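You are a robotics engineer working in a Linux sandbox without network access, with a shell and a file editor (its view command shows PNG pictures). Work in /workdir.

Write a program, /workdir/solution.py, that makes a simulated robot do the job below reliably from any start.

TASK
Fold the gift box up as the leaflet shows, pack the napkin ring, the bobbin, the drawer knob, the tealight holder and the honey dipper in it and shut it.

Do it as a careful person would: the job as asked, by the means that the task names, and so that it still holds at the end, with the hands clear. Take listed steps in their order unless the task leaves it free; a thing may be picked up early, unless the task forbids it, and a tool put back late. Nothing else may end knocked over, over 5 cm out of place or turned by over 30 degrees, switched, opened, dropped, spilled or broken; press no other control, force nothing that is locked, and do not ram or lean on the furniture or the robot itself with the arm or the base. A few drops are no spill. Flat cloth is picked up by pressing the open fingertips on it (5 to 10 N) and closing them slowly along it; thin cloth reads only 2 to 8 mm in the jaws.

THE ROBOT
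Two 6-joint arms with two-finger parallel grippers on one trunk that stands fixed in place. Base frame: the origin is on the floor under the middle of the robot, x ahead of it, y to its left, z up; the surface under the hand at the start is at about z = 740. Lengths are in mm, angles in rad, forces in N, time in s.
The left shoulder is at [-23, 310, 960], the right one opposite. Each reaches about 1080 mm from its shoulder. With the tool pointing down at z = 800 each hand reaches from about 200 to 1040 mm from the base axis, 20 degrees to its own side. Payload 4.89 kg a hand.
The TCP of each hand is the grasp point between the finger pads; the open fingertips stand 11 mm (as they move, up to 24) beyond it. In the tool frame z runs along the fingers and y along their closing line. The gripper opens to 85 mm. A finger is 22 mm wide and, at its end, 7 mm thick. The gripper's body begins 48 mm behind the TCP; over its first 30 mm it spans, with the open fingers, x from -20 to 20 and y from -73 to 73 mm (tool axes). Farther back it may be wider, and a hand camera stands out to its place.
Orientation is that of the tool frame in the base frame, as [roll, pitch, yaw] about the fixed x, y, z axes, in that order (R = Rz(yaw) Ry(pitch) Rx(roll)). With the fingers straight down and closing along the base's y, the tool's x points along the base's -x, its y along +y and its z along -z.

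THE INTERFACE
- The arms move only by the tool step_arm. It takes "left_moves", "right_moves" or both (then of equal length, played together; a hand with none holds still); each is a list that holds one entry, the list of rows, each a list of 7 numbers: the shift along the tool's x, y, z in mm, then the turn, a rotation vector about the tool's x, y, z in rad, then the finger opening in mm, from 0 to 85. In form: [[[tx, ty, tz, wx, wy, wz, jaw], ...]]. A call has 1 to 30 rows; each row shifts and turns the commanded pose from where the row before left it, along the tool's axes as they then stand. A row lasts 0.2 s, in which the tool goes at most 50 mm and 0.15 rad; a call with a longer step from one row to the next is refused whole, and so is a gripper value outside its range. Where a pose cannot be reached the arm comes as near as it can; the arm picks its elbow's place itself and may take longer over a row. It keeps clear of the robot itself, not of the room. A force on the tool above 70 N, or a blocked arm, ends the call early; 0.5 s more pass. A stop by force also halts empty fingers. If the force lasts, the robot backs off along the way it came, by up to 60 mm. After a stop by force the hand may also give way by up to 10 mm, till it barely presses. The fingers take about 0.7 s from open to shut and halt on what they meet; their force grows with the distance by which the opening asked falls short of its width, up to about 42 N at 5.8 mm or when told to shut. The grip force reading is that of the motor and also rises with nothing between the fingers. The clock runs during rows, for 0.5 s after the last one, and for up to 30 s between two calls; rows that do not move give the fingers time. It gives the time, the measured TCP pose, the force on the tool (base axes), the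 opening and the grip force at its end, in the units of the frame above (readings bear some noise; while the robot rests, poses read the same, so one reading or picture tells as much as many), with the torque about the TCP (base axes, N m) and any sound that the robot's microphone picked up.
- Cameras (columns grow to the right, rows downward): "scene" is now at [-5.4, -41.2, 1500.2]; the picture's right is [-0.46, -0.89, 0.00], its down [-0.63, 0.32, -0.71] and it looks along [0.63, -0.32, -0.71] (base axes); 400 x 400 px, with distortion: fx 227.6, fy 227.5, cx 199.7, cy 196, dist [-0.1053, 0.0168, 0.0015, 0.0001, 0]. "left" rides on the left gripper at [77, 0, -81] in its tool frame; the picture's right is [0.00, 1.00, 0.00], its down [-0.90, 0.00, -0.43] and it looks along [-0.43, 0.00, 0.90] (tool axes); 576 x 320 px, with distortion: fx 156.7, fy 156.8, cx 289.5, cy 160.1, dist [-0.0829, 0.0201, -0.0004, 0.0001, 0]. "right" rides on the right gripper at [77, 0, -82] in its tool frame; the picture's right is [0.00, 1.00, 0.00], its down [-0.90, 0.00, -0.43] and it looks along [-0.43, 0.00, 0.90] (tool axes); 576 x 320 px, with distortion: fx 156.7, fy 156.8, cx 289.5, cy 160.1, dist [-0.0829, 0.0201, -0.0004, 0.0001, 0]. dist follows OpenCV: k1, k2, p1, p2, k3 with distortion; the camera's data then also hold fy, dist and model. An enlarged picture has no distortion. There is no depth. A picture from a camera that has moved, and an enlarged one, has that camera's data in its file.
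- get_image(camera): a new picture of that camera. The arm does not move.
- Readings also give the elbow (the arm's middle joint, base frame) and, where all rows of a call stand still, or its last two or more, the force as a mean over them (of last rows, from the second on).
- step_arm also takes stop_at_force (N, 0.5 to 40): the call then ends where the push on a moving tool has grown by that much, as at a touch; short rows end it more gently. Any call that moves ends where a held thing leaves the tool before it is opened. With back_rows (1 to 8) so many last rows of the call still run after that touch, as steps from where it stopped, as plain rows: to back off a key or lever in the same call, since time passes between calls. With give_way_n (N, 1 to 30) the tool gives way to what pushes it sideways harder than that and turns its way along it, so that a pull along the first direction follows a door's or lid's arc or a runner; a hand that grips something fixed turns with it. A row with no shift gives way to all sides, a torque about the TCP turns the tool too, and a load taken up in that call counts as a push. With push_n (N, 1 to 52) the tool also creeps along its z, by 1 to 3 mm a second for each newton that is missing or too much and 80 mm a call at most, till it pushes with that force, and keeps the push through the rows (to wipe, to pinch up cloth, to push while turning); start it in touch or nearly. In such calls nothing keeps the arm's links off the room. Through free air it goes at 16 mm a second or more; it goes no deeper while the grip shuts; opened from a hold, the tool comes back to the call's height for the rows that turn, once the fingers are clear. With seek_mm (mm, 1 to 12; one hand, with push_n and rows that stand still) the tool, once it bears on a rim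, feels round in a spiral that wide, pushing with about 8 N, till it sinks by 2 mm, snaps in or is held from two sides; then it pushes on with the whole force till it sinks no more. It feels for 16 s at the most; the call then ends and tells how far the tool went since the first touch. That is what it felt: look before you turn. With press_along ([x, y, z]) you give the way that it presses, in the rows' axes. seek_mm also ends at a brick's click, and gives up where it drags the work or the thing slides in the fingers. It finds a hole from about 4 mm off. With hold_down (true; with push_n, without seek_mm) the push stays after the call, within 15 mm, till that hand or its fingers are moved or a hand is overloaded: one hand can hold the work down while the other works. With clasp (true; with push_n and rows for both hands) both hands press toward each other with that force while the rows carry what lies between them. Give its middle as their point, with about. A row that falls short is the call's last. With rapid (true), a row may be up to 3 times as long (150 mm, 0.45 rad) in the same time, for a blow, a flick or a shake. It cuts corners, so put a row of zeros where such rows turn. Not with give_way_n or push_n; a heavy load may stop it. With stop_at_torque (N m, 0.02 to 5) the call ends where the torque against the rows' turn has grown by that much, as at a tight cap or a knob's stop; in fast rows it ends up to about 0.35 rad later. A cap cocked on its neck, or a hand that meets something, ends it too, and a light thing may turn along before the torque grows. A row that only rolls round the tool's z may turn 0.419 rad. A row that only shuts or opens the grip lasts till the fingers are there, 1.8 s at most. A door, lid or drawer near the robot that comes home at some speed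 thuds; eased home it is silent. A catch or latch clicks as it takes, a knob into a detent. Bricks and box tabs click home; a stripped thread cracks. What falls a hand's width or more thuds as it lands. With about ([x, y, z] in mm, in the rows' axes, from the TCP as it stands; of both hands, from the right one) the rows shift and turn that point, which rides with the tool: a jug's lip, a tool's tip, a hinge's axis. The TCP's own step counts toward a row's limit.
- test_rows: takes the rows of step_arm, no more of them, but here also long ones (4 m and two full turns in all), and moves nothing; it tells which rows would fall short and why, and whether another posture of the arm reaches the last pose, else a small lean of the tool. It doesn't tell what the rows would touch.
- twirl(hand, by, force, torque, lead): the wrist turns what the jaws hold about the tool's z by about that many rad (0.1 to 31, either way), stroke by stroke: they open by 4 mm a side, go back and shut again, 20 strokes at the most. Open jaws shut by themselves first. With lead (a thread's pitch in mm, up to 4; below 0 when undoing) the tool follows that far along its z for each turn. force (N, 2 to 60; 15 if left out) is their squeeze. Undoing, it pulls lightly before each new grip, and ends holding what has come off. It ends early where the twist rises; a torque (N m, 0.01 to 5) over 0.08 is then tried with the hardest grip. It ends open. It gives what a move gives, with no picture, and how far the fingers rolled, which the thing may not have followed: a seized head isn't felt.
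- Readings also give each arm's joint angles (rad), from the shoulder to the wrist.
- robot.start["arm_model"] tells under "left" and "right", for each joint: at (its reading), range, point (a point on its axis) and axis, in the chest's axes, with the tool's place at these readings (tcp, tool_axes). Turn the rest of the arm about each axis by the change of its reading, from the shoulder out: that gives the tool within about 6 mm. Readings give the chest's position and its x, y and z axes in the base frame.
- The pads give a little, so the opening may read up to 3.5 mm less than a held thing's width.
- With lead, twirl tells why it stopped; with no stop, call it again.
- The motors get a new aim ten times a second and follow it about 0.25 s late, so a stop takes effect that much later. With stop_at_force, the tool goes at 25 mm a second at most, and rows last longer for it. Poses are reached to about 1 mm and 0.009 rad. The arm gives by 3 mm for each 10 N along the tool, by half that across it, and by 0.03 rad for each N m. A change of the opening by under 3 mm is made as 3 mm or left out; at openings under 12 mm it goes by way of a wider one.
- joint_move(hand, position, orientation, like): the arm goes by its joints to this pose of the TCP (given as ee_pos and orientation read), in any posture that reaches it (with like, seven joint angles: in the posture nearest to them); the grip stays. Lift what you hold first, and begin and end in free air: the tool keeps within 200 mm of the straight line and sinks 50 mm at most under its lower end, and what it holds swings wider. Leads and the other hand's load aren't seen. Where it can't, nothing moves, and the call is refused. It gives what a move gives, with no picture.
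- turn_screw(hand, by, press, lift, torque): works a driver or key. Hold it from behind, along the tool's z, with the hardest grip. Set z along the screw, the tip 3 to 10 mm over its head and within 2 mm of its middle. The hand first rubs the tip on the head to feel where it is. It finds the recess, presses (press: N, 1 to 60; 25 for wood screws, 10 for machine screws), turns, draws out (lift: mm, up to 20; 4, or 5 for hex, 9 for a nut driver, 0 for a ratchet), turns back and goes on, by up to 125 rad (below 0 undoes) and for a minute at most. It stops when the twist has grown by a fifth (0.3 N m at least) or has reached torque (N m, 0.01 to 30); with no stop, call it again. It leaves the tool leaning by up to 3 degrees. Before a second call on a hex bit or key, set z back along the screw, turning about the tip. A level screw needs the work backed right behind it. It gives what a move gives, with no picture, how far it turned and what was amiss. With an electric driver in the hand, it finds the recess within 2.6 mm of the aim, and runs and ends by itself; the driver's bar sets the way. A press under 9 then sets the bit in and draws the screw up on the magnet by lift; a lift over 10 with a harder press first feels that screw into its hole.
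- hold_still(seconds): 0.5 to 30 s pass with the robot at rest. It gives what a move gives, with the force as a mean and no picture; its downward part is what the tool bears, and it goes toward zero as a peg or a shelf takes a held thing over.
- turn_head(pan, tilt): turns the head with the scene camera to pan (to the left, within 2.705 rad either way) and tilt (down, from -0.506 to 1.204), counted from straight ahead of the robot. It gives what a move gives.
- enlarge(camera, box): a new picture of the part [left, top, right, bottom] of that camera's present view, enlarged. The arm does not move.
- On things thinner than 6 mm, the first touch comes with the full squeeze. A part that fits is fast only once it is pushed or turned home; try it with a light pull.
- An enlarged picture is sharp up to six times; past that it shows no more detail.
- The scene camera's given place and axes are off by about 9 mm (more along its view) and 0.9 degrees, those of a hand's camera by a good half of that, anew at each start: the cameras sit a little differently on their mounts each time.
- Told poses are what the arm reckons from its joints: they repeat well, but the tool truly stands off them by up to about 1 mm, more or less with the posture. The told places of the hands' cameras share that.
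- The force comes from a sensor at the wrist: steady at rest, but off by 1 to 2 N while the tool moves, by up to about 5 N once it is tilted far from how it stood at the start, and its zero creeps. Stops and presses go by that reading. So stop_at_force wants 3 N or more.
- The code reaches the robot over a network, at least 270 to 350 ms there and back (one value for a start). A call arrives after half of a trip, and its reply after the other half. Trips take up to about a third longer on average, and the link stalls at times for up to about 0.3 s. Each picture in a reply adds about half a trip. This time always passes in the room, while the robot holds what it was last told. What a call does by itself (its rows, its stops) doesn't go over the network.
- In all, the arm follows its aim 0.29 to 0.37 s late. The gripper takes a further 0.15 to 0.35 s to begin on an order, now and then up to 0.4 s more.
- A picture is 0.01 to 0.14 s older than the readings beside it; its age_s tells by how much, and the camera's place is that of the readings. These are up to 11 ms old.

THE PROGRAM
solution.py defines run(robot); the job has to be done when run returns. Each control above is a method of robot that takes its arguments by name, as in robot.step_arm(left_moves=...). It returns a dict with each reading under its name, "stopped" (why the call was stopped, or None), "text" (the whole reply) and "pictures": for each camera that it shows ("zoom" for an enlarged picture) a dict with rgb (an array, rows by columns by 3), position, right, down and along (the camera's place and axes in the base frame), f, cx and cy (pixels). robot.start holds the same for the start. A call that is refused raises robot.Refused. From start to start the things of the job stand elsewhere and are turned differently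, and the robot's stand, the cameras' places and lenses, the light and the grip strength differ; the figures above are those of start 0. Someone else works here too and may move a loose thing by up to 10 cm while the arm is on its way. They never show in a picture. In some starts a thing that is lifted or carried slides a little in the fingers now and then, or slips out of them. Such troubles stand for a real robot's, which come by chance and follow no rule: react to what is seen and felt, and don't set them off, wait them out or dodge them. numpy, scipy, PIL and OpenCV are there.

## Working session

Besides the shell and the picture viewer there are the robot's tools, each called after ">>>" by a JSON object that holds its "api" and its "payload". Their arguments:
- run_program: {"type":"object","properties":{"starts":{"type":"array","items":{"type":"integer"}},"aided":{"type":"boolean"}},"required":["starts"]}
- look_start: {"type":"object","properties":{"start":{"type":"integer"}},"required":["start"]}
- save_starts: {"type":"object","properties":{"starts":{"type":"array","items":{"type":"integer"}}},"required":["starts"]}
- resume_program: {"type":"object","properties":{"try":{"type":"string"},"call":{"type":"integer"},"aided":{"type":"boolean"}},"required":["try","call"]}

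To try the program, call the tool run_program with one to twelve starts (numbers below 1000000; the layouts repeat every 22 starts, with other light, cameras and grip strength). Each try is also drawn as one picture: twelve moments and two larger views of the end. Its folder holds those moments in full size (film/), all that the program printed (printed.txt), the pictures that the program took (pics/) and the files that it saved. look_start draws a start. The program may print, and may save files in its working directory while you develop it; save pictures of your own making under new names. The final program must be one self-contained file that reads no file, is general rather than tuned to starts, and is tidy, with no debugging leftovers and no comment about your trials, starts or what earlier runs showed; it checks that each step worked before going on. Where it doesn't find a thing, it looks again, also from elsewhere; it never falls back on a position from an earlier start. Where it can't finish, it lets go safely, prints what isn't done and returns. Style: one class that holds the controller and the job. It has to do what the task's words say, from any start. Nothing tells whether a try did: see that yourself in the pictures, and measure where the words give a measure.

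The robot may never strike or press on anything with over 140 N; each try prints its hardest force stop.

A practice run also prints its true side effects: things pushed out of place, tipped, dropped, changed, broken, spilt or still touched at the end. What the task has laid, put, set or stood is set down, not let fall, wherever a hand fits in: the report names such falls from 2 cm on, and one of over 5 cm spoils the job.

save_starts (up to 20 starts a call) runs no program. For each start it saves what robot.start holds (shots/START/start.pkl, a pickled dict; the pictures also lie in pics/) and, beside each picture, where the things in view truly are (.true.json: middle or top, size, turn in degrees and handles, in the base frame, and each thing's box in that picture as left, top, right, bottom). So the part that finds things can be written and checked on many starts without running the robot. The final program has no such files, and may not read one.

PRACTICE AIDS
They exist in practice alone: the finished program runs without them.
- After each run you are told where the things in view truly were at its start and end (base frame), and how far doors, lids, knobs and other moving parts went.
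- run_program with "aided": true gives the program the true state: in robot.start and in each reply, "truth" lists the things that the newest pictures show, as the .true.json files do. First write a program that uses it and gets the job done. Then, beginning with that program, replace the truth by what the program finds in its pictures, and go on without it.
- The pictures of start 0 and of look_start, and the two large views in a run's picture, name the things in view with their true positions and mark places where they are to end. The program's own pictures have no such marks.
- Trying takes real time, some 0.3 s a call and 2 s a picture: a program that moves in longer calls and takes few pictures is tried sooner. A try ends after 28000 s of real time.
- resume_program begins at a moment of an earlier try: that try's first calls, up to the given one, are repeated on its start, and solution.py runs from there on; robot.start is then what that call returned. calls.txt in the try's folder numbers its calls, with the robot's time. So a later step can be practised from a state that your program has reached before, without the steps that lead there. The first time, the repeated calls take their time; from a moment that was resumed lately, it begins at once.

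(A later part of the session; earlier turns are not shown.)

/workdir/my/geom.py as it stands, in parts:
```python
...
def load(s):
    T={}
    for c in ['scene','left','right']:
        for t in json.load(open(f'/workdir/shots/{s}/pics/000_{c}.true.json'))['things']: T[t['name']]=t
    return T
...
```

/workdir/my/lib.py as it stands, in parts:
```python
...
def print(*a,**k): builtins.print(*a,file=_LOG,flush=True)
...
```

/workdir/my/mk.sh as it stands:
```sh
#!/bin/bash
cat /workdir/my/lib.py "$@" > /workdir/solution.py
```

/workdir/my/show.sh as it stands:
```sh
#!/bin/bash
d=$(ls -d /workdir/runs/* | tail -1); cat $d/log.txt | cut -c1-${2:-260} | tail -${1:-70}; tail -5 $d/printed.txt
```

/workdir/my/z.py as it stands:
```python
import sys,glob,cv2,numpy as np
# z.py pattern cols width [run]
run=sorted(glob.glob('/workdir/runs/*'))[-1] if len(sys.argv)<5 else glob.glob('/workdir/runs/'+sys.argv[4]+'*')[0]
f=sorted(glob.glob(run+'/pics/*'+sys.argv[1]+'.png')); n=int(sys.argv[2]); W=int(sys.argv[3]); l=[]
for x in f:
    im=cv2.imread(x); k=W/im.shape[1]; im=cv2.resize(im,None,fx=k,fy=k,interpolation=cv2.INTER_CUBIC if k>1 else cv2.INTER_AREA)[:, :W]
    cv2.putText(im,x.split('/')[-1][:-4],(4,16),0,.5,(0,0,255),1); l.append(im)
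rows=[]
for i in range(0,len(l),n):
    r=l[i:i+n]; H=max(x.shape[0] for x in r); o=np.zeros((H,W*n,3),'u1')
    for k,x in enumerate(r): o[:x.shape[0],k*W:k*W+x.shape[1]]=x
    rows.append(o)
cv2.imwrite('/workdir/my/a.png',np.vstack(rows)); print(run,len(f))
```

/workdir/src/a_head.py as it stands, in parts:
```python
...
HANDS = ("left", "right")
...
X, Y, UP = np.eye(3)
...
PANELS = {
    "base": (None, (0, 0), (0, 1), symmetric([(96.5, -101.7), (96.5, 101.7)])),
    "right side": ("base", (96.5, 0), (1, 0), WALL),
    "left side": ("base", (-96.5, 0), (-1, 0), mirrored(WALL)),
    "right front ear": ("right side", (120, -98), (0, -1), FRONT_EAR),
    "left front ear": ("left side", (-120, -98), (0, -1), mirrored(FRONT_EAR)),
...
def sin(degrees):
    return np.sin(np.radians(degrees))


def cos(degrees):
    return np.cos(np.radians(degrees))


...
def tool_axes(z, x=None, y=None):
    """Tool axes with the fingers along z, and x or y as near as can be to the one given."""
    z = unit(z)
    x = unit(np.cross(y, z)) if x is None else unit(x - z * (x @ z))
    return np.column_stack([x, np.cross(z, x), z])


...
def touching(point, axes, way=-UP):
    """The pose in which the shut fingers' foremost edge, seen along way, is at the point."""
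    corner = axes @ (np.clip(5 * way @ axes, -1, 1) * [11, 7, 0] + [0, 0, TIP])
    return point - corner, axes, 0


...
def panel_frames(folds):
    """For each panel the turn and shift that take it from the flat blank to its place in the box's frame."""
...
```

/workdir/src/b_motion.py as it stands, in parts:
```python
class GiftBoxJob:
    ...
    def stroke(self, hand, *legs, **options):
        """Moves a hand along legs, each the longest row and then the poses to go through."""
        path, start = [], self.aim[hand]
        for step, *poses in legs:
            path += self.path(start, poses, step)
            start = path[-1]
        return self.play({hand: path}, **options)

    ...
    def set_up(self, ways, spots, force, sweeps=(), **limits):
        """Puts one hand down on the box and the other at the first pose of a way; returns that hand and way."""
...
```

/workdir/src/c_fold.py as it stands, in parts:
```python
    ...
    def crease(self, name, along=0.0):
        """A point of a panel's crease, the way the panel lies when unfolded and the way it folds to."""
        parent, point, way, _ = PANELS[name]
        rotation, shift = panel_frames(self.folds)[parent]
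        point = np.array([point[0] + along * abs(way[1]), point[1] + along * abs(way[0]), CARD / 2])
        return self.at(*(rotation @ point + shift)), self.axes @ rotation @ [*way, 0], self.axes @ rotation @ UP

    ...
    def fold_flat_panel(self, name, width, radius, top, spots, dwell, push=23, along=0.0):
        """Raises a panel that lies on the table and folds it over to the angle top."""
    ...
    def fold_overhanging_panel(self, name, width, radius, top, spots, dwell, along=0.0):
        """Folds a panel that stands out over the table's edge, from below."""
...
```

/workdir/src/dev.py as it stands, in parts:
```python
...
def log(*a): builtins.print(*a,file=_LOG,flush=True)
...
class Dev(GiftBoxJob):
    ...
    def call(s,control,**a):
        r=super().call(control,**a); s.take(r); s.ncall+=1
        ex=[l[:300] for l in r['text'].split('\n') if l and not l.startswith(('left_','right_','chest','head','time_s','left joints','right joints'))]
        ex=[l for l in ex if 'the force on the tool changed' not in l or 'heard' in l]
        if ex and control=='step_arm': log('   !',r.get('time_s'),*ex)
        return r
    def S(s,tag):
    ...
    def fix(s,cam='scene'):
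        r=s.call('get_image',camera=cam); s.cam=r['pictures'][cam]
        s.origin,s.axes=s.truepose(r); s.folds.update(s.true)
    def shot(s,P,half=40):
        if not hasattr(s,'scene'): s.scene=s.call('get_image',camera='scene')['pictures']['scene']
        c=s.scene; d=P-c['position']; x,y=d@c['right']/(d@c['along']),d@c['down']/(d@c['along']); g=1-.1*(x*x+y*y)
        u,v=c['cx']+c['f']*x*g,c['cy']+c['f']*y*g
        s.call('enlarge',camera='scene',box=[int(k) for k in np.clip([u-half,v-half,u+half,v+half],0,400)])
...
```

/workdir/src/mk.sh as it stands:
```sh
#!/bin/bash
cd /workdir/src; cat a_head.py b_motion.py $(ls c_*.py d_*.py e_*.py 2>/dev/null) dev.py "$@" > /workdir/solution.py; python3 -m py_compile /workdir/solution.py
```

```bash
cd /workdir; my/show.sh 30 300; python3 my/z.py zoom 5 300
```

```text
up20     #4 517.6 L [ 0.1  9.4 95.1] F [ 0.7  1.4 -0.8] j0/16 R [   0.2 -125.3   54.7] F [ 0.8  1.4 -0.4] j0/18 box [0.2 0.1] -3.0 0 WT=94 lid=80 FW=89 IW=86 flap=99 RW=91 LW=90 BW=89 RS=90 LS=91 tab [7.4 0.2]
wait     #6 522.6 L [ 0.1  9.4 95.1] F [ 0.5  1.4 -0.7] j0/16 R [   0.2 -125.3   54.7] F [ 0.7  1.4 -0.1] j0/19 box [0.2 0.1] -3.0 0 WT=94 lid=80 FW=89 IW=86 flap=99 RW=91 LW=90 BW=89 RS=90 LS=91 tab [7.4 0.2]
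over     #8 524.9 L [ -0.5 -68.8 100.5] F [1.6 2.  0.2] j0/16 R [   0.2 -125.4   54.7] F [ 0.6  1.2 -0.1] j0/19 box [0.2 0.1] -3.0 0 WT=94 lid=82 FW=89 IW=86 flap=99 RW=91 LW=90 BW=90 RS=90 LS=91 tab [7.4 0.2]
z58      #10 527.6 L [ -0.4 -68.2  83.5] F [1.7 0.8 0.1] j0/16 R [   0.2 -125.3   54.7] F [0.6 1.2 0. ] j0/19 box [0.2 0.1] -3.0 0 WT=94 lid=87 FW=89 IW=86 flap=99 RW=91 LW=90 BW=90 RS=90 LS=91 tab [7.4 0.2]
z54      #12 529.5 L [ -0.4 -68.2  79. ] F [ 0.9  0.6 -0.3] j0/16 R [   0.2 -125.3   54.7] F [ 0.8  1.6 -0.1] j0/19 box [0.2 0.1] -3.0 0 WT=94 lid=89 FW=89 IW=86 flap=99 RW=91 LW=90 BW=90 RS=90 LS=91 tab [7.4 0.2]
z52      #14 531.2 L [ -0.5 -68.3  76.8] F [ 0.5  0.6 -0.2] j0/16 R [   0.2 -125.3   54.7] F [ 0.7  1.4 -0.1] j0/19 box [0.2 0.1] -3.0 0 WT=93 lid=90 FW=89 IW=86 flap=99 RW=91 LW=90 BW=90 RS=90 LS=91 tab [7.5 0.2]
z50      #16 532.9 L [ -0.7 -68.1  74.9] F [ 0.9  0.7 -0.5] j0/16 R [   0.2 -125.3   54.7] F [ 0.6  1.3 -0.1] j0/19 box [0.2 0.1] -3.0 0 WT=93 lid=90 FW=89 IW=86 flap=99 RW=91 LW=90 BW=90 RS=90 LS=91 tab [7.5 0.2]
z48      #18 534.5 L [ -0.4 -68.2  73.2] F [ 0.9  0.9 -0.1] j0/16 R [   0.2 -125.3   54.7] F [ 1.3  1.2 -0.5] j0/19 box [0.2 0.1] -3.0 0 WT=93 lid=91 FW=89 IW=86 flap=99 RW=91 LW=90 BW=90 RS=90 LS=91 tab [7.5 0.2]
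z46      #20 536.3 L [ -0.5 -68.2  71.1] F [ 1.   1.1 -0.4] j0/16 R [   0.2 -125.3   54.7] F [ 0.6  1.2 -0.2] j0/19 box [0.2 0.1] -3.0 0 WT=93 lid=92 FW=89 IW=86 flap=99 RW=91 LW=90 BW=90 RS=90 LS=91 tab [7.5 0.2]
z44      #22 538.1 L [ -0.5 -67.9  69.4] F [0.9 1.3 0.5] j0/16 R [   0.2 -125.3   54.7] F [ 1.   1.2 -0.4] j0/20 box [0.2 0.1] -3.0 0 WT=93 lid=92 FW=89 IW=86 flap=99 RW=91 LW=90 BW=90 RS=90 LS=91 tab [7.5 0.2]
z42      #24 539.8 L [ -0.5 -67.9  69.2] F [0.4 1.2 3.7] j0/16 R [   0.2 -125.3   54.8] F [ 0.6  1.2 -0.1] j0/19 box [0.2 0.1] -3.0 0 WT=93 lid=92 FW=89 IW=86 flap=99 RW=91 LW=90 BW=90 RS=90 LS=91 tab [7.5 0.2]
z40      #26 541.5 L [ -0.5 -68.1  69. ] F [-0.5  0.7  7.6] j0/16 R [   0.1 -125.3   54.8] F [ 0.7  1.4 -0.3] j0/19 box [0.2 0.1] -3.0 0 WT=93 lid=92 FW=89 IW=86 flap=99 RW=91 LW=90 BW=90 RS=90 LS=91 tab [7.5 0.2]
off      #28 544.4 L [ -0.4 -67.8 130.3] F [ 1.5  0.9 -1.5] j0/22 R [   0.2 -125.3   54.7] F [ 0.9  1.5 -0.6] j0/19 box [0.2 0.1] -3.0 0 WT=93 lid=78 FW=89 IW=86 flap=99 RW=91 LW=90 BW=86 RS=90 LS=91 tab [7.5 0.2]
wait     #30 555.8 L [ -0.4 -67.8 130.1] F [ 1.4  1.  -1.4] j0/16 R [   0.2 -125.3   54.7] F [ 0.7  1.6 -0.4] j0/19 box [0.2 0.1] -3.0 0 WT=93 lid=78 FW=89 IW=86 flap=99 RW=91 LW=90 BW=86 RS=90 LS=91 tab [7.5 0.2]
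/workdir/runs/055_start15 15
```

```bash
cd /workdir; cut -c1-200 runs/047_start15/log.txt | head -60; cut -c1-220 runs/051_start15/log.txt | head -40
```

```text
plan left 0 spot [-20. -30.   3.] az 180 tilt 25 room 27 cpu 1.39
   travel left right 8.1s [-0.1  0.8 -1.5] [ 0.6  0.  -0.1]
top      #8 313.8 L [76.7 62.3 41.2] F [-4.9  1.5  0.9] j0/19 hold25 box [-1.3  0.5] -3.0 0 WT=94 FW=89 IW=86 LS=91 LBE=-44 RS=90 RBE=172 tab [7.5 0.2]
back     #9 316.7 L [ 73.2 130.3 100.4] F [ 0.5  0.7 -0.7] j0/18 hold24 box [-1.3  0.5] -3.0 0 WT=94 FW=89 IW=86 LS=91 LBE=-44 RS=90 RBE=90 tab [7.5 0.2]
plan left 1 spot [ 20. -30.   3.] az 360 tilt 25 room 26 cpu 1.43
   travel left right 7.7s [0.7 0.5 0.3] [ 0.3  0.8 -0.1]
top      #15 333.2 L [-78.   61.9  42.1] F [1.1 0.2 0.1] j0/19 hold24 box [-1.3  0.5] -3.0 0 WT=94 FW=89 IW=86 LS=91 LBE=170 RS=90 RBE=90 tab [7.5 0.2]
back     #16 337.0 L [-72.3 130.2  99.7] F [ 0.5  1.  -0.9] j0/19 hold24 box [-1.3  0.5] -3.0 0 WT=94 FW=89 IW=86 LS=91 LBE=89 RS=90 RBE=90 tab [7.5 0.2]
plan left 1 spot [-50. 250.   3.] az 160 tilt 45 room 24 cpu 0.53
   travel left right 8.0s [ 0.1  1.1 -1.7] [ 0.2  0.6 -0.9]
floor -2.7 #24 352.8 L [148.2 250.5  23.8] F [ 0.6 -0.3  1.1] j0/19 hold49 box [ 0.  -0.2] -3.0 0 WT=94 FW=89 IW=86 LS=91 LBE=89 RS=90 RBE=90 tab [7.5 0.2]
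push0    #25 354.8 L [140.4 250.3  25.3] F [24.8 -2.   0.6] j0/16 hold50 box [-1.   0.7] -3.0 0 WT=94 FW=89 IW=86 LS=91 LBE=89 RS=90 RBE=90 RW=2 tab [7.5 0.2]
push     #26 356.0 L [140.2 250.3  25.3] F [29.   1.   0.3] j0/16 hold50 box [-1.   0.7] -3.0 0 WT=94 FW=89 IW=86 LS=91 LBE=89 RS=90 RBE=90 RW=2 tab [7.5 0.2]
t45      #27 358.2 L [130.5 250.3  50.5] F [23.   1.1  9.5] j0/17 hold49 box [-1.   0.7] -3.0 0 WT=94 FW=89 IW=86 LS=91 LBE=89 RS=90 RBE=90 RW=41 tab [7.5 0.2]
rest     #28 360.0 L [146.3 249.3  26.2] F [ 0.5 -0.2  0.8] j0/19 hold50 box [-1.   0.7] -3.0 0 WT=94 FW=89 IW=86 LS=91 LBE=89 RS=90 RBE=90 RW=17 tab [7.5 0.2]
top      #29 364.8 L [ 67.  250.3  31.4] F [ 6.8 -0.5  7.1] j0/16 hold49 box [-1.   0.7] -3.0 0 WT=94 FW=89 IW=86 LS=91 LBE=89 RS=90 RBE=90 RW=172 tab [7.5 0.2]
back     #30 367.5 L [110.5 249.4 114.3] F [ 1.3  1.4 -0.5] j0/19 hold49 box [-1.   0.7] -3.0 0 WT=94 FW=89 IW=86 LS=91 LBE=89 RS=90 RBE=90 RW=91 tab [7.5 0.2]
plan left 0 spot [  0. 210.   3.] az 220 tilt 35 room 26 cpu 0.51
   travel left right 5.7s [ 0.9 -0.1  1.4] [-0.9 -0.4  0.1]
floor -2.7 #37 381.3 L [  0.4 400.2  23.8] F [1.1 0.9 1.8] j0/19 hold49 box [-0.  -0.4] -3.0 0 WT=94 FW=89 IW=86 LS=91 LBE=89 RS=90 RBE=90 RW=91 tab [7.5 0.2]
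push0    #38 383.3 L [  0.2 392.   23.9] F [-0.6 26.9  3.7] j0/16 hold49 box [-0.  -0.4] -3.0 0 WT=94 FW=89 IW=86 LS=91 LBE=89 RS=90 RBE=90 RW=91 tab [7.5 0.2]
push     #39 384.4 L [  0.2 392.   23.9] F [-0.7 26.7  3.7] j0/16 hold49 box [-0.  -0.4] -3.0 0 WT=94 FW=89 IW=86 LS=91 LBE=89 RS=90 RBE=90 RW=91 tab [7.5 0.2]
t45      #40 386.6 L [  0.4 382.7  49.7] F [-3.3 26.  14.1] j0/16 hold49 box [-0.  -0.4] -3.0 0 WT=94 FW=89 IW=86 LS=91 LBE=89 RS=90 RBE=90 RW=91 flap=40 tab [7.5 0.2]
rest     #41 388.5 L [ -0.5 398.   26.2] F [0.3 0.3 0.2] j0/18 hold49 box [-0.  -0.4] -3.0 0 WT=94 FW=89 IW=86 LS=91 LBE=89 RS=90 RBE=90 RW=91 flap=17 tab [7.5 0.2]
top      #42 394.0 L [  1.1 317.3  31.3] F [-0.5  8.2 11.9] j0/16 hold48 box [-0.  -0.4] -3.0 0 WT=94 FW=89 IW=86 LS=91 LBE=89 RS=90 RBE=90 RW=91 flap=172 tab [7.5 0.2]
dwelt    #43 396.9 L [  1.1 317.2  31.2] F [-0.1  7.9 12. ] j0/16 hold49 box [-0.  -0.4] -3.0 0 WT=94 FW=89 IW=86 LS=91 LBE=89 RS=90 RBE=90 RW=91 flap=172 tab [7.5 0.2]
back     #44 399.7 L [  0.3 362.  114.5] F [ 0.  -0.1 -0.1] j0/18 hold48 box [-0.  -0.4] -3.0 0 WT=94 FW=89 IW=86 LS=91 LBE=89 RS=90 RBE=90 RW=91 flap=99 tab [7.5 0.2]
plan right 1 spot [ 20. 280.   3.] az 300 tilt 25 room 26 cpu 0.74
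   travel right left 4.8s [ 0.1 -0.   0.5] [ 0.6  0.4 -0.2]
top      #50 415.1 hold24 R [-69.1 250.6  32.3] F [-2.5  1.6  5.7] j0/16 box [ 3.8 -0.5] -3.0 0 WT=94 FW=89 IW=86 LS=91 LBE=89 RS=90 RBE=90 LW=172 RW=91 flap=99 tab [7.5 0.2]
back     #51 417.8 hold24 R [-120.8  249.9  116.3] F [ 0.1  1.4 -1.5] j0/19 box [ 3.8 -0.5] -3.0 0 WT=94 FW=89 IW=86 LS=91 LBE=89 RS=90 RBE=90 LW=90 RW=91 flap=99 tab [7.5 0.2]
   travel left right 4.3s [0.9 0.2 0.4] [-0.9 -0.5 -2. ]
end      #56 423.7 box [-0.5  0. ] -3.0 0 WT=94 FW=89 IW=86 LS=91 LBE=89 RS=90 RBE=90 LW=90 RW=91 flap=99 tab [7.5 0.2]
plan left 0 spot [ 20. -40.   3.] az 280 tilt 25 room 27 cpu 1.15
   travel left right 4.7s [1.5 0.9 0.2] [-0.9 -0.6 -2.2]
pinched  #5 434.7 L [  0.9 335.8  41. ] F [ 0.4 -4.2  0.9] j3/21 hold25 box [-0.5  0. ] -3.0 0 flap=99 WT=94 IW=86 FW=89 RS=90 LS=91 RW=91 LW=90 RBE=90 tab [7.5 0.2]
lifted   #6 438.3 L [  0.1 218.6 214.4] F [-0.3 -2.8 -3.5] j3/21 hold24 box [0.4 1.1] -3.0 0 flap=89 WT=94 IW=86 FW=89 RS=90 lid=10 LS=91 RW=91 LW=90 RBE=90 tab [7.5 0.2]
open     #7 441.9 L [  0.9 304.5 126.4] F [ 0.4 -0.8  1.2] j30/0 hold24 box [0.4 1.1] -3.0 0 flap=99 WT=94 IW=86 FW=89 RS=90 lid=-2 LS=91 RW=91 LW=90 RBE=90 tab [7.5 0.2]
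off      #8 443.2 L [ -0.2 280.5 163.2] F [ 0.6 -0.3  0.5] j30/0 hold24 box [0.4 1.1] -3.0 0 flap=99 WT=94 IW=86 FW=89 RS=90 lid=-2 LS=91 RW=91 LW=90 RBE=90 tab [7.5 0.2]
plan left 0 spot [ 20. -40.   3.] az 280 tilt 35 room 16 cpu 1.01
   travel left right 7.1s [0.7 0.8 0.7] [ 0.8 -0.3 -0.1]
down     #14 455.5 L [  0.6 379.7  29.5] F [ 0.2  1.8 -0.8] j0/21 hold26 box [0.4 1.1] -3.0 0 flap=99 WT=94 IW=86 FW=89 RS=90 lid=-2 LS=91 RW=91 LW=90 RBE=90 LBE=89 BW=9 tab [7.5 0.2]
under    #17 458.4 L [  1.1 335.7  32.3] F [ 0.9 18.9  3.6] j0/16 hold23 box [ 1.6 -1.9] -3.0 0 flap=99 WT=94 IW=86 FW=89 RS=90 lid=-2 LS=91 RW=91 LW=90 RBE=90 LBE=89 BW=9 tab [7.5 0.2]
a105     #18 463.3 L [  0.4  85.6 220.4] F [ 0.6  2.5 -0.2] j0/16 hold26 box [ 1.6 -1.9] -3.0 0 flap=99 WT=94 IW=86 FW=89 RS=90 lid=13 LS=91 RW=91 LW=90 RBE=90 LBE=89 BW=90 tab [7.5 0.2]
a108     #20 464.9 L [  0.2  93.4 168.9] F [1.7 2.  1. ] j0/16 hold26 box [ 1.6 -1.9] -3.0 0 flap=99 WT=94 IW=86 FW=89 RS=90 lid=15 LS=91 RW=91 LW=90 RBE=90 LBE=89 BW=90 tab [7.5 0.2]
a110     #22 467.1 L [  0.7 103.3 130.1] F [0.5 2.1 1. ] j0/16 hold26 box [ 1.6 -1.9] -3.0 0 flap=99 WT=94 IW=86 FW=89 RS=90 lid=16 LS=91 RW=91 LW=90 RBE=90 LBE=89 BW=90 tab [7.5 0.2]
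a112     #24 469.2 L [  0.7 118.3  87.6] F [0.3 4.4 2.2] j0/16 hold26 box [ 1.6 -1.9] -3.0 0 flap=99 WT=94 IW=86 FW=89 RS=90 lid=13 LS=91 RW=91 LW=90 RBE=90 LBE=90 BW=90 tab [7.5 0.2]
a122     #26 471.0 L [  0.1 103.7 100.7] F [ 1.6  4.6 -0.8] j0/16 hold25 box [ 1.6 -1.9] -3.0 0 flap=99 WT=94 IW=86 FW=89 RS=90 lid=26 LS=91 RW=91 LW=90 RBE=92 LBE=92 BW=91 tab [7.5 0.2]
a130     #28 472.9 L [ -0.2  83.9 114. ] F [ 1.2  4.2 -0.9] j0/16 hold26 box [ 1.6 -1.9] -3.0 0 flap=99 WT=94 IW=86 FW=89 RS=90 lid=37 LS=91 RW=91 LW=90 RBE=92 LBE=92 BW=91 tab [7.5 0.2]
left go  #29 475.5 L [  0.7  83.4 114.7] F [1.4 2.6 0.5] j0/16 R [  33.1 -118.4  126.3] F [0.9 1.5 0.1] j0/19 box [ 1.7 -3.9] -3.0 0 flap=99 WT=94 IW=86 FW=89 RS=90 lid=35 LS=91 RW=91 LW=90 RBE=92 LBE=92 BW=91 tab [7.5 0
a140     #31 477.1 L [  0.5  65.1 114.5] F [ 1.   2.1 -0.3] j0/20 R [  33.1 -118.1  125.9] F [0.9 1.4 0.1] j0/19 box [  2.  -85.9] -3.0 0 flap=99 WT=94 IW=86 FW=89 RS=90 lid=20 LS=91 RW=91 LW=90 RBE=90 LBE=89 BW=66 tab [
a148     #33 479.0 L [  1.2  52.6 112.1] F [ 1.1  2.3 -0.3] j0/21 R [  33.1 -118.1  126. ] F [0.9 1.5 0.2] j0/19 box [  2.6 -98.9] -3.0 0 flap=99 WT=94 IW=86 FW=89 RS=90 lid=20 LS=91 RW=91 LW=90 RBE=90 LBE=89 BW=65 tab [
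a155     #35 480.9 L [  0.5  43.8 106.7] F [ 1.   1.7 -0.8] j0/16 R [  33.1 -118.1  125.9] F [1.2 1.2 0.2] j0/19 box [   2.1 -108. ] -3.0 0 flap=99 WT=94 IW=86 FW=89 RS=90 lid=20 LS=91 RW=91 LW=90 RBE=90 LBE=89 BW=65 tab
a165     #37 482.9 L [ 1. 38. 95.] F [ 0.8  1.1 -0.7] j0/17 R [  33.1 -118.1  125.9] F [0.9 1.2 0.1] j0/19 box [   2.4 -113. ] -3.0 0 flap=99 WT=94 IW=86 FW=89 RS=90 lid=20 LS=91 RW=91 LW=90 RBE=90 LBE=89 BW=65 tab [7.5 
a172     #39 484.8 L [ 0.9 34.5 87.2] F [ 1.3  1.8 -0.5] j0/21 R [  33.1 -118.1  125.9] F [1.1 1.2 0.1] j0/19 box [   2.5 -115. ] -3.0 0 flap=99 WT=94 IW=86 FW=89 RS=90 lid=20 LS=91 RW=91 LW=90 RBE=90 LBE=89 BW=65 tab [7
a180     #41 486.8 L [ 1.5 32.4 76.3] F [ 1.3  1.7 -0.4] j0/21 R [  33.1 -118.1  125.9] F [1.  1.3 0. ] j0/19 box [   2.6 -117. ] -3.0 0 flap=99 WT=94 IW=86 FW=89 RS=90 lid=20 LS=91 RW=91 LW=90 RBE=90 LBE=89 BW=65 tab [7
a183     #43 488.5 L [ 1.7 32.5 72.2] F [ 1.4  1.3 -0.2] j0/21 R [  33.1 -118.1  126. ] F [1.2 1.2 0.5] j0/19 box [   2.6 -117. ] -3.0 0 flap=99 WT=94 IW=86 FW=89 RS=90 lid=20 LS=91 RW=91 LW=90 RBE=90 LBE=89 BW=65 tab [7
```

```bash
cd /workdir; ls shots/0/pics my; python3 - <<'EOF'
import json
d=json.load(open('shots/0/pics/'+sorted(__import__('os').listdir('shots/0/pics'))[-1])) if 0 else None
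import glob
for f in sorted(glob.glob('shots/15/**/*.true.json',recursive=True))[:3]:
    print(f); 
    for t in json.load(open(f)) if isinstance(json.load(open(f)),list) else json.load(open(f)).get('things',[]): print('  ',json.dumps(t)[:330])
EOF
```

```text
my:
S.pkl
a.png
b.png
coll.py
e1.py
e10.py
e11.py
e12.py
e13.py
e14.py
e2.py
e3.py
e4.py
e5.py
e6.py
e7.py
e8.py
e9.py
fitc.py
geom.py
hand0.png
hand1.png
hand2.png
hand3.png
j.py
lib.py
log.txt
map0.png
map1.png
maps.py
mk.sh
mont.py
scene0.png
scene1.png
sh.sh
sheet.py
show.sh
t.py
z.py

shots/0/pics:
000_left.json
000_left.png
000_left.true.json
000_right.json
000_right.png
000_right.true.json
000_scene.json
000_scene.png
000_scene.true.json
shots/15/pics/000_left.true.json
   {"name": "gift box", "centre": [572.0, -210.0, 741.0], "size": [193.0, 203.0, 3.0], "yaw": 2.0, "tilt": 0, "foot_top_z": [740.0, 743.0], "box": [173, 80, 263, 157]}
   {"name": "napkin ring", "centre": [588.0, -507.0, 751.0], "size": [44.0, 44.0, 22.0], "yaw": -19.0, "tilt": 0, "foot_top_z": [740.0, 762.0], "box": [108, 122, 130, 138]}
   {"name": "gift box inside", "top": [572.0, -208.0, 743.0], "size": [166.0, 166.0], "yaw": 2.0}
   {"name": "bobbin", "centre": [582.0, -606.0, 752.0], "size": [33.0, 33.0, 25.0], "yaw": -6.0, "tilt": 0, "foot_top_z": [740.0, 765.0], "box": [72, 122, 96, 135]}
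   {"name": "drawer knob", "centre": [480.0, -468.0, 752.0], "size": [34.0, 33.0, 25.0], "yaw": -158.0, "tilt": 0, "foot_top_z": [740.0, 765.0], "box": [103, 80, 125, 96]}
   {"name": "tealight holder", "centre": [787.0, -406.0, 751.0], "size": [55.0, 55.0, 23.0], "yaw": -83.0, "tilt": 0, "foot_top_z": [740.0, 763.0], "box": [164, 181, 184, 197]}
   {"name": "honey dipper", "centre": [879.0, -550.0, 751.0], "size": [123.0, 23.0, 23.0], "yaw": -16.0, "tilt": 0, "foot_top_z": [740.0, 763.0], "box": [141, 195, 152, 223]}
   {"name": "gift box left front ear", "centre": [457.0, -342.0, 741.0], "handles": [[467.0, -364.0, 741.0]], "moves": "turns", "axis": [-1.0, -0.04, 0.0], "pivot": [455.0, -313.0, 741.0], "now": -0.0, "shut_open": [90.0, 0.0], "box": [148, 66, 176, 88]}
   {"name": "gift box back wall", "centre": [567.0, -84.0, 741.0], "moves": "turns", "axis": [1.0, 0.04, 0.0], "pivot": [568.0, -108.0, 741.0], "now": -0.0, "shut_open": [90.0, 0.0], "box": [254, 80, 280, 154]}
   {"name": "gift box lid", "centre": [563.0, 36.0, 741.0], "moves": "turns", "axis": [1.0, 0.04, 0.0], "pivot": [566.0, -61.0, 741.0], "now": 0.0, "shut_open": [90.0, 0.0], "box": [274, 78, 355, 153]}
   {"name": "gift box inner wall", "centre": [579.0, -390.0, 741.0], "handles": [[580.0, -406.0, 741.0]], "moves": "turns", "axis": [-1.0, -0.04, 0.0], "pivot": [578.0, -366.0, 741.0], "now": 0.0, "shut_open": [90.0, 0.0], "box": [138, 88, 179, 156]}
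   {"name": "gift box left lid wing", "centre": [452.0, 35.0, 741.0], "handles": [[438.0, 45.0, 741.0]], "moves": "turns", "axis": [-0.04, 1.0, 0.0], "pivot": [471.0, 33.0, 741.0], "now": 0.0, "shut_open": [90.0, 0.0], "box": [277, 61, 351, 83]}
   {"name": "gift box left back ear", "centre": [447.0, -90.0, 741.0], "handles": [[456.0, -69.0, 741.0]], "moves": "turns", "axis": [1.0, 0.04, 0.0], "pivot": [447.0, -117.0, 741.0], "now": 0.0, "shut_open": [90.0, 0.0], "box": [250, 59, 276, 79]}
   {"name": "gift box right lid wing", "centre": [673.0, 44.0, 741.0], "handles": [[686.0, 55.0, 741.0]], "moves": "turns", "axis": [0.04, -1.0, 0.0], "pivot": [654.0, 40.0, 741.0], "now": 0.0, "shut_open": [90.0, 0.0], "box": [282, 150, 344, 164]}
   {"name": "gift box right back ear", "centre": [688.0, -80.0, 741.0], "handles": [[683.0, -60.0, 741.0]], "moves": "turns", "axis": [1.0, 0.04, 0.0], "pivot": [690.0, -107.0, 741.0], "now": 0.0, "shut_open": [90.0, 0.0], "box": [262, 155, 282, 169]}
   {"name": "gift box wall top", "centre": [578.0, -363.0, 741.0], "moves": "turns", "axis": [-1.0, -0.04, 0.0], "pivot": [578.0, -359.0, 741.0], "now": 0.0, "shut_open": [90.0, 0.0], "box": [153, 88, 181, 156]}
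shots/15/pics/000_right.true.json
   {"name": "gift box", "centre": [572.0, -210.0, 741.0], "size": [193.0, 203.0, 3.0], "yaw": 2.0, "tilt": 0, "foot_top_z": [740.0, 743.0], "box": [379, 154, 469, 217]}
   {"name": "napkin ring", "centre": [588.0, -507.0, 751.0], "size": [44.0, 44.0, 22.0], "yaw": -19.0, "tilt": 0, "foot_top_z": [740.0, 762.0], "box": [301, 189, 318, 207]}
   {"name": "gift box inside", "top": [572.0, -208.0, 743.0], "size": [166.0, 166.0], "yaw": 2.0}
   {"name": "bobbin", "centre": [582.0, -606.0, 752.0], "size": [33.0, 33.0, 25.0], "yaw": -6.0, "tilt": 0, "foot_top_z": [740.0, 765.0], "box": [264, 189, 278, 205]}
   {"name": "drawer knob", "centre": [480.0, -468.0, 752.0], "size": [34.0, 33.0, 25.0], "yaw": -158.0, "tilt": 0, "foot_top_z": [740.0, 765.0], "box": [322, 153, 337, 168]}
   {"name": "tealight holder", "centre": [787.0, -406.0, 751.0], "size": [55.0, 55.0, 23.0], "yaw": -83.0, "tilt": 0, "foot_top_z": [740.0, 763.0], "box": [328, 238, 347, 255]}
   {"name": "honey dipper", "centre": [879.0, -550.0, 751.0], "size": [123.0, 23.0, 23.0], "yaw": -16.0, "tilt": 0, "foot_top_z": [740.0, 763.0], "box": [285, 250, 300, 276]}
   {"name": "gift box left front ear", "centre": [457.0, -342.0, 741.0], "handles": [[467.0, -364.0, 741.0]], "moves": "turns", "axis": [-1.0, -0.04, 0.0], "pivot": [455.0, -313.0, 741.0], "now": -0.0, "shut_open": [90.0, 0.0], "box": [369, 140, 397, 158]}
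   {"name": "gift box back wall", "centre": [567.0, -84.0, 741.0], "moves": "turns", "axis": [1.0, 0.04, 0.0], "pivot": [568.0, -108.0, 741.0], "now": -0.0, "shut_open": [90.0, 0.0], "box": [440, 154, 489, 214]}
   {"name": "gift box lid", "centre": [563.0, 36.0, 741.0], "moves": "turns", "axis": [1.0, 0.04, 0.0], "pivot": [566.0, -61.0, 741.0], "now": 0.0, "shut_open": [90.0, 0.0], "box": [456, 151, 587, 215]}
   {"name": "gift box inner wall", "centre": [579.0, -390.0, 741.0], "handles": [[580.0, -406.0, 741.0]], "moves": "turns", "axis": [-1.0, -0.04, 0.0], "pivot": [578.0, -366.0, 741.0], "now": 0.0, "shut_open": [90.0, 0.0], "box": [341, 160, 369, 219]}
   {"name": "gift box left lid wing", "centre": [452.0, 35.0, 741.0], "handles": [[438.0, 45.0, 741.0]], "moves": "turns", "axis": [-0.04, 1.0, 0.0], "pivot": [471.0, 33.0, 741.0], "now": 0.0, "shut_open": [90.0, 0.0], "box": [489, 135, 591, 155]}
   {"name": "gift box left back ear", "centre": [447.0, -90.0, 741.0], "handles": [[456.0, -69.0, 741.0]], "moves": "turns", "axis": [1.0, 0.04, 0.0], "pivot": [447.0, -117.0, 741.0], "now": 0.0, "shut_open": [90.0, 0.0], "box": [468, 136, 499, 154]}
   {"name": "gift box right lid wing", "centre": [673.0, 44.0, 741.0], "handles": [[686.0, 55.0, 741.0]], "moves": "turns", "axis": [0.04, -1.0, 0.0], "pivot": [654.0, 40.0, 741.0], "now": 0.0, "shut_open": [90.0, 0.0], "box": [456, 210, 518, 221]}
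   {"name": "gift box right back ear", "centre": [688.0, -80.0, 741.0], "handles": [[683.0, -60.0, 741.0]], "moves": "turns", "axis": [1.0, 0.04, 0.0], "pivot": [690.0, -107.0, 741.0], "now": 0.0, "shut_open": [90.0, 0.0], "box": [433, 212, 455, 224]}
   {"name": "gift box wall top", "centre": [578.0, -363.0, 741.0], "moves": "turns", "axis": [-1.0, -0.04, 0.0], "pivot": [578.0, -359.0, 741.0], "now": 0.0, "shut_open": [90.0, 0.0], "box": [363, 160, 371, 192]}
shots/15/pics/000_scene.true.json
   {"name": "gift box", "centre": [572.0, -210.0, 741.0], "size": [193.0, 203.0, 3.0], "yaw": 2.0, "tilt": 0, "foot_top_z": [740.0, 743.0], "box": [156, 212, 220, 263]}
   {"name": "napkin ring", "centre": [588.0, -507.0, 751.0], "size": [44.0, 44.0, 22.0], "yaw": -19.0, "tilt": 0, "foot_top_z": [740.0, 762.0], "box": [242, 206, 252, 215]}
   {"name": "gift box inside", "top": [572.0, -208.0, 743.0], "size": [166.0, 166.0], "yaw": 2.0}
   {"name": "bobbin", "centre": [582.0, -606.0, 752.0], "size": [33.0, 33.0, 25.0], "yaw": -6.0, "tilt": 0, "foot_top_z": [740.0, 765.0], "box": [261, 200, 270, 208]}
   {"name": "drawer knob", "centre": [480.0, -468.0, 752.0], "size": [34.0, 33.0, 25.0], "yaw": -158.0, "tilt": 0, "foot_top_z": [740.0, 765.0], "box": [249, 225, 257, 233]}
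   {"name": "tealight holder", "centre": [787.0, -406.0, 751.0], "size": [55.0, 55.0, 23.0], "yaw": -83.0, "tilt": 0, "foot_top_z": [740.0, 763.0], "box": [203, 185, 213, 195]}
   {"name": "honey dipper", "centre": [879.0, -550.0, 751.0], "size": [123.0, 23.0, 23.0], "yaw": -16.0, "tilt": 0, "foot_top_z": [740.0, 763.0], "box": [221, 165, 229, 182]}
   {"name": "gift box left front ear", "centre": [457.0, -342.0, 741.0], "handles": [[467.0, -364.0, 741.0]], "moves": "turns", "axis": [-1.0, -0.04, 0.0], "pivot": [455.0, -313.0, 741.0], "now": -0.0, "shut_open": [90.0, 0.0], "box": [220, 239, 236, 253]}
   {"name": "gift box back wall", "centre": [567.0, -84.0, 741.0], "moves": "turns", "axis": [1.0, 0.04, 0.0], "pivot": [568.0, -108.0, 741.0], "now": -0.0, "shut_open": [90.0, 0.0], "box": [146, 228, 172, 268]}
   {"name": "gift box lid", "centre": [563.0, 36.0, 741.0], "moves": "turns", "axis": [1.0, 0.04, 0.0], "pivot": [566.0, -61.0, 741.0], "now": 0.0, "shut_open": [90.0, 0.0], "box": [100, 231, 160, 289]}
   {"name": "gift box inner wall", "centre": [579.0, -390.0, 741.0], "handles": [[580.0, -406.0, 741.0]], "moves": "turns", "axis": [-1.0, -0.04, 0.0], "pivot": [578.0, -366.0, 741.0], "now": 0.0, "shut_open": [90.0, 0.0], "box": [210, 206, 240, 237]}
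   {"name": "gift box left lid wing", "centre": [452.0, 35.0, 741.0], "handles": [[438.0, 45.0, 741.0]], "moves": "turns", "axis": [-0.04, 1.0, 0.0], "pivot": [471.0, 33.0, 741.0], "now": 0.0, "shut_open": [90.0, 0.0], "box": [109, 267, 159, 296]}
   {"name": "gift box left back ear", "centre": [447.0, -90.0, 741.0], "handles": [[456.0, -69.0, 741.0]], "moves": "turns", "axis": [1.0, 0.04, 0.0], "pivot": [447.0, -117.0, 741.0], "now": 0.0, "shut_open": [90.0, 0.0], "box": [160, 263, 178, 276]}
   {"name": "gift box right lid wing", "centre": [673.0, 44.0, 741.0], "handles": [[686.0, 55.0, 741.0]], "moves": "turns", "axis": [0.04, -1.0, 0.0], "pivot": [654.0, 40.0, 741.0], "now": 0.0, "shut_open": [90.0, 0.0], "box": [101, 229, 144, 248]}
   {"name": "gift box right back ear", "centre": [688.0, -80.0, 741.0], "handles": [[683.0, -60.0, 741.0]], "moves": "turns", "axis": [1.0, 0.04, 0.0], "pivot": [690.0, -107.0, 741.0], "now": 0.0, "shut_open": [90.0, 0.0], "box": [142, 220, 156, 232]}
   {"name": "gift box wall top", "centre": [578.0, -363.0, 741.0], "moves": "turns", "axis": [-1.0, -0.04, 0.0], "pivot": [578.0, -359.0, 741.0], "now": 0.0, "shut_open": [90.0, 0.0], "box": [209, 209, 232, 238]}
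```

```bash
cd /workdir/src; cat > x19.py <<'EOF'
def behind(self, angle, axes, overlap=28):
        point, out, _ = self.crease("back wall")
        way = lambda a: cos(a) * out + sin(a) * UP
        edge = point + 47.9 * way(min(angle, 90)) + 193 * way(angle) + 1.5 * way(angle - 90)
        return touching(edge - overlap * way(max(angle, 55)), axes, way(max(angle, 55) + 90))
ALL={'right side':90,'left side':90,'right front ear':90,'left front ear':90,'right back ear':90,'left back ear':90,'front wall':90,'wall top':90,'inner wall':90}
def raise_lid(self, spots):
        def pinch(name, spin, angle, jaw, back=0):
            side = np.sign(PANELS[name][1][0])
            bend = 12 * min(1, angle / 25)
            rotation, shift = panel_frames({**self.folds, "back wall": angle - bend, "lid": bend})[name]
            axes = rotation @ tool_axes(-side * cos(45) * X - sin(45) * Y, y=spin * UP)
            return self.at(*(rotation @ [side * 124, 300, 1.5] + shift - back * axes[:, 2])), self.axes @ axes, jaw
        options = list(itertools.product(("right lid wing", "left lid wing"), (1, -1)))
        ways = [[pinch(*o, 0, 30, 70), *[pinch(*o, a, 30) for a in (0, 35, 70, 102)]] for o in options]
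        hand, index = self.set_up(ways, spots, 25, [{"back wall": 50}, {"back wall": 90, "lid": 12}])
        at = functools.partial(pinch, *options[index]); log(options[index])
        self.stroke(hand, (30, at(0, 30), at(0, 0), at(0, 0))); self.S('pinched')
        for A in ((4,10,18,26),(34,42,50,58),(66,74,82,90,96,102)):
            self.stroke(hand, (30, *[at(a, 0) for a in A])); self.shot(self.at(0,120,80),70); self.S('a%d'%A[-1])
        self.call('hold_still',seconds=3)
        self.stroke(hand, (30, *[at(a, 0) for a in range(94, 60, -8)], at(62, 30), at(62, 30))); self.S('open')
        self.stroke(hand, (30, at(62, 30, 70))); self.shot(self.at(0,120,80),70); self.S('off')
        self.folds.update(self.true)
def run(robot):
    s=Dev(robot); s.edge=(X,410.); s.fix(); s.holder='right'; s.spot=s.at(20,-30,3)
    for k in HANDS: s.aim[k]=(*s.aim[k][:2],0)
    s.folds.update(ALL)
    s.fold_flat_panel('right lid wing',38,29,152,[(-30,250,3),(-50,250,3),(-10,250,3)],0,push=28)
    s.fix('left')
    s.fold_flat_panel('lid flap',39.4,29,180,[(0,240,3),(0,210,3),(-20,220,3)],2,push=28)
    s.fix('left')
    s.fold_overhanging_panel('left lid wing',38,29,152,[(20,250,3),(0,230,3),(20,280,3)],0)
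    s.fix(); s.folds.update(ALL)
    raise_lid(s,[(x,y,3) for x in (-20,0,20) for y in (-20,-40)])
EOF
./mk.sh x19.py
```

```text
(no output)
```

>>> {"api": "resume_program", "payload": {"try": "055_start15", "call": 126, "aided": true}}

```text
start 15: the program ran to its end; ended at 437 s after 53 calls; force stops 0; side effects: gift box is still touched; picture: runs/056_start15/film.png
truly, at the start (base frame, mm): gift box middle [572.0, -210.0, 741.0], turned 2.0 degrees; napkin ring middle [588.0, -507.0, 751.0], turned -19.0 degrees; gift box inside top [572.0, -208.0, 743.0], turned 2.0 degrees; bobbin middle [582.0, -606.0, 752.0], turned -6.0 degrees; drawer knob middle [480.0, -468.0, 752.0], turned -158.0 degrees; tealight holder middle [787.0, -406.0, 751.0], turned -83.0 degrees; honey dipper middle [879.0, -550.0, 751.0], turned -16.0 degrees; gift box left front ear middle [457.0, -342.0, 741.0], turned to -0.0 degrees (shut 90.0, open 0.0); gift box back wall middle [567.0, -84.0, 741.0], turned to -0.0 degrees (shut 90.0, open 0.0); gift box lid middle [563.0, 36.0, 741.0], turned to 0.0 degrees (shut 90.0, open 0.0); gift box inner wall middle [579.0, -390.0, 741.0], turned to 0.0 degrees (shut 90.0, open 0.0); gift box left lid wing middle [452.0, 35.0, 741.0], turned to 0.0 degrees (shut 90.0, open 0.0); gift box left back ear middle [447.0, -90.0, 741.0], turned to 0.0 degrees (shut 90.0, open 0.0); gift box right lid wing middle [673.0, 44.0, 741.0], turned to 0.0 degrees (shut 90.0, open 0.0); gift box right back ear middle [688.0, -80.0, 741.0], turned to 0.0 degrees (shut 90.0, open 0.0); gift box wall top middle [578.0, -363.0, 741.0], turned to 0.0 degrees (shut 90.0, open 0.0)
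truly, at the end (base frame, mm): gift box middle [521.0, -79.0, 741.0], turned -3.0 degrees; gift box inside top [521.0, -77.0, 743.0], turned -3.0 degrees; gift box inner wall middle [516.0, -173.0, 765.0], turned to 85.6 degrees (shut 90.0, open 0.0); gift box right side middle [618.0, -84.0, 766.0], turned to 89.6 degrees (shut 90.0, open 0.0); gift box wall top middle [515.0, -177.0, 789.0], turned to 93.5 degrees (shut 90.0, open 0.0); gift box front wall middle [515.0, -180.0, 766.0], turned to 89.4 degrees (shut 90.0, open 0.0); gift box left side middle [426.0, -73.0, 766.0], turned to 91.4 degrees (shut 90.0, open 0.0); gift box right back ear middle [597.0, 15.0, 766.0], turned to 90.3 degrees (shut 90.0, open 0.0); gift box back wall middle [529.0, 43.0, 755.0], turned to 32.9 degrees (shut 90.0, open 0.0); gift box left lid wing middle [438.0, 141.0, 839.0], turned to 75.4 degrees (shut 90.0, open 0.0); gift box left back ear middle [414.0, 46.0, 766.0], turned to -44.1 degrees (shut 90.0, open 0.0); gift box lid flap middle [539.0, 209.0, 891.0], turned to 99.0 degrees (shut 90.0, open 0.0); gift box lid middle [535.0, 143.0, 822.0], turned to 1.4 degrees (shut 90.0, open 0.0); gift box right lid wing middle [632.0, 129.0, 839.0], turned to 72.1 degrees (shut 90.0, open 0.0); box leaflet middle [947.0, -107.0, 873.0], turned -90.0 degrees
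truly, parts that move: gift box left front ear turns from 90 (shut) to 0 (open) degrees: -0 at the start, -0 to 89.6 on the way, 89.6 at the end; gift box back wall turns from 90 (shut) to 0 (open) degrees: -0 at the start, -0.1 to 88.7 on the way, 32.9 at the end; gift box lid turns from 90 (shut) to 0 (open) degrees: 0 at the start, 0 to 12.8 on the way, 1.4 at the end; gift box inner wall turns from 90 (shut) to 0 (open) degrees: 0 at the start, 0 to 85.6 on the way, 85.6 at the end; gift box left lid wing turns from 90 (shut) to 0 (open) degrees: 0 at the start, 0 to 145.5 on the way, 75.4 at the end; gift box left back ear turns from 90 (shut) to 0 (open) degrees: 0 at the start, -44.1 to 0 on the way, -44.1 at the end; gift box right lid wing turns from 90 (shut) to 0 (open) degrees: 0 at the start, 0 to 140.4 on the way, 72.1 at the end; gift box right back ear turns from 90 (shut) to 0 (open) degrees: 0 at the start, -45.2 to 172 on the way, 90.3 at the end
```

```bash
cd /workdir; my/show.sh 50 250; python3 my/z.py zoom 4 375
```

```text
plan left 1 spot [-50. 250.   3.] az 160 tilt 45 room 24 cpu 0.57
   travel left right 7.7s [-0.3  0.1 -0.1] [0.4 0.6 0.7]
floor -2.6 #8 341.6 L [148.2 249.8  23.9] F [ 1.  -0.2  1.3] j0/19 hold49 box [ 0.  -0.2] -3.0 0 IW=86 WT=94 FW=89 LBE=-44 RS=90 LFE=90 LS=91 RBE=90 tab [7.5 0.2]
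push0    #9 343.5 L [140.3 250.3  25.3] F [25.4  1.   0.1] j0/16 hold49 box [-1.   0.7] -3.0 0 IW=86 WT=94 FW=89 LBE=-44 RS=90 LFE=90 LS=91 RBE=90 RW=2 tab [7.5 0.2]
push     #10 344.7 L [139.6 251.   25.5] F [27.4 -0.2  0.3] j0/16 hold49 box [-1.   0.7] -3.0 0 IW=86 WT=94 FW=89 LBE=-44 RS=90 LFE=90 LS=91 RBE=90 RW=2 tab [7.5 0.2]
t45      #11 346.9 L [130.6 250.8  50. ] F [21.3  2.9  7.9] j0/17 hold49 box [-2.   0.7] -3.0 0 IW=86 WT=94 FW=89 LBE=-44 RS=90 LFE=90 LS=91 RBE=90 RW=40 tab [7.5 0.2]
rest     #12 348.7 L [146.  250.   26.1] F [ 0.8 -0.2  0. ] j0/19 hold49 box [-2.   0.7] -3.0 0 IW=86 WT=94 FW=89 LBE=-44 RS=90 LFE=90 LS=91 RBE=90 RW=16 tab [7.5 0.2]
top      #13 352.6 L [ 80.2 250.   43.2] F [2.4 0.8 6.8] j0/16 hold49 box [-2.   0.7] -3.0 0 IW=86 WT=94 FW=89 LBE=-44 RS=90 LFE=90 LS=91 RBE=90 RW=140 tab [7.5 0.2]
back     #14 355.0 L [114.3 249.5 114.3] F [-0.2  0.3 -0.3] j0/19 hold49 box [-2.   0.7] -3.0 0 IW=86 WT=94 FW=89 LBE=-44 RS=90 LFE=90 LS=91 RBE=90 RW=72 tab [7.5 0.2]
plan left 0 spot [  0. 210.   3.] az 220 tilt 35 room 26 cpu 0.52
   travel left right 5.7s [ 0.5  0.4 -0.2] [ 0.2 -0.2  0.4]
floor -2.7 #21 368.6 L [ -0.2 400.   23.8] F [0.9 0.9 1.4] j0/19 hold48 box [-0.3  0.6] -3.0 0 IW=86 WT=94 FW=89 LBE=-44 RS=90 LFE=90 LS=91 RBE=90 RW=72 tab [7.5 0.2]
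push0    #22 370.5 L [  0.1 392.5  23.8] F [-1.4 27.2  3.7] j0/16 hold48 box [-0.3  0.6] -3.0 0 IW=86 WT=94 FW=89 LBE=-44 RS=90 LFE=90 LS=91 RBE=90 RW=72 tab [7.5 0.2]
push     #23 371.7 L [  0.2 392.5  23.8] F [-3.8 28.7  3.8] j0/16 hold48 box [-0.3  0.6] -3.0 0 IW=86 WT=94 FW=89 LBE=-44 RS=90 LFE=90 LS=91 RBE=90 RW=72 tab [7.5 0.2]
t45      #24 373.9 L [  0.7 383.1  50. ] F [-2.1 25.8 14.3] j0/16 hold47 box [-0.2 -0.4] -4.0 0 IW=86 WT=94 FW=89 LBE=-44 RS=90 LFE=90 LS=91 RBE=90 RW=72 flap=41 tab [7.5 0.2]
rest     #25 375.6 L [  0.  398.6  26.9] F [0.1 0.4 0.7] j0/19 hold48 box [-0.2 -0.4] -4.0 0 IW=86 WT=94 FW=89 LBE=-44 RS=90 LFE=90 LS=91 RBE=90 RW=72 flap=17 tab [7.5 0.2]
top      #26 381.2 L [  1.  317.6  31.3] F [-0.1  8.4 12. ] j0/16 hold47 box [-0.2 -0.4] -4.0 0 IW=86 WT=94 FW=89 LBE=-44 RS=90 LFE=90 LS=91 RBE=90 RW=72 flap=172 tab [7.5 0.2]
dwelt    #27 384.1 L [  0.9 317.3  31.2] F [ 1.8  8.4 11.9] j0/17 hold48 box [-0.2 -0.4] -4.0 0 IW=86 WT=94 FW=89 LBE=-44 RS=90 LFE=90 LS=91 RBE=90 RW=72 flap=172 tab [7.5 0.2]
back     #28 386.8 L [ -0.4 361.8 114.1] F [ 0.1 -0.5 -1. ] j0/19 hold48 box [-0.2 -0.4] -4.0 0 IW=86 WT=94 FW=89 LBE=-44 RS=90 LFE=90 LS=91 RBE=90 RW=72 flap=99 tab [7.5 0.2]
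plan right 1 spot [ 20. 280.   3.] az 300 tilt 25 room 30 cpu 0.72
   travel right left 5.0s [ 0.  -0.1  0.5] [ 0.7  0.  -0.1]
top      #34 401.7 hold25 R [-77.9 250.6  40.8] F [-3.9  1.9  1.4] j0/16 box [ 2.8 -1. ] -3.0 0 IW=86 WT=94 FW=89 LBE=-44 RS=90 LFE=90 LS=91 RBE=90 RW=72 LW=146 flap=99 tab [7.5 0.2]
back     #35 404.4 hold26 R [-125.6  250.   115.9] F [ 1.7  1.2 -1.4] j0/19 box [ 2.8 -1. ] -3.0 0 IW=86 WT=94 FW=89 LBE=-44 RS=90 LFE=90 LS=91 RBE=90 RW=72 LW=76 flap=99 tab [7.5 0.2]
plan left 3 spot [ 20. -20.   3.] az 0 tilt 25 room 30 cpu 0.76
   travel left right 8.3s [ 0.7 -0.1 -0.1] [ 0.7  0.7 -0. ]
('left lid wing', -1)
pinched  #42 419.9 L [-99.3 300.2  32.5] F [-3.6  2.3  1.8] j3/21 hold24 box [ 0.8 -0. ] -3.0 0 IW=86 WT=94 FW=89 LBE=-44 RS=90 LFE=90 LS=91 RBE=90 RW=72 LW=76 flap=99 tab [7.5 0.2]
a26      #45 421.7 L [-98.9 271.3 106.5] F [-1.7  4.6 -1.9] j3/21 hold24 box [ 0.8 -0. ] -4.0 0 IW=86 WT=94 FW=89 LBE=-44 RS=90 LFE=90 LS=91 RBE=90 BW=14 RW=72 lid=11 LW=76 flap=99 tab [7.5 0.2]
a58      #47 424.5 L [-99.5 189.9 180.5] F [-1.2  5.1  2.5] j3/21 hold25 box [ 0.8 -0. ] -3.0 0 IW=86 WT=94 FW=89 LBE=-44 RS=90 LFE=90 LS=91 RBE=90 BW=46 RW=72 lid=11 LW=76 flap=99 tab [7.5 0.2]
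a102     #49 427.3 L [-99.9  40.8 191.6] F [-2.6  1.5  5.2] j3/21 hold25 box [ 0.8 -0. ] -3.0 0 IW=86 WT=94 FW=89 LBE=-44 RS=90 LFE=90 LS=91 RBE=90 BW=89 RW=72 lid=13 LW=76 flap=99 tab [7.5 0.2]
open     #51 434.5 L [-99.1 175.7 185.7] F [ 0.  -0.8  0. ] j30/0 hold25 box [ 0.8 -0. ] -3.0 0 IW=86 WT=94 FW=89 LBE=-44 RS=90 LFE=90 LS=91 RBE=90 BW=33 RW=72 lid=1 LW=75 flap=99 tab [7.5 0.2]
off      #53 436.1 L [-111.4  157.   251.2] F [-0.2 -0.5 -0.7] j30/0 hold25 box [ 0.8 -0. ] -3.0 0 IW=86 WT=94 FW=89 LBE=-44 RS=90 LFE=90 LS=91 RBE=90 BW=33 RW=72 lid=1 LW=75 flap=99 tab [7.5 0.2]
/workdir/runs/056_start15 4
```

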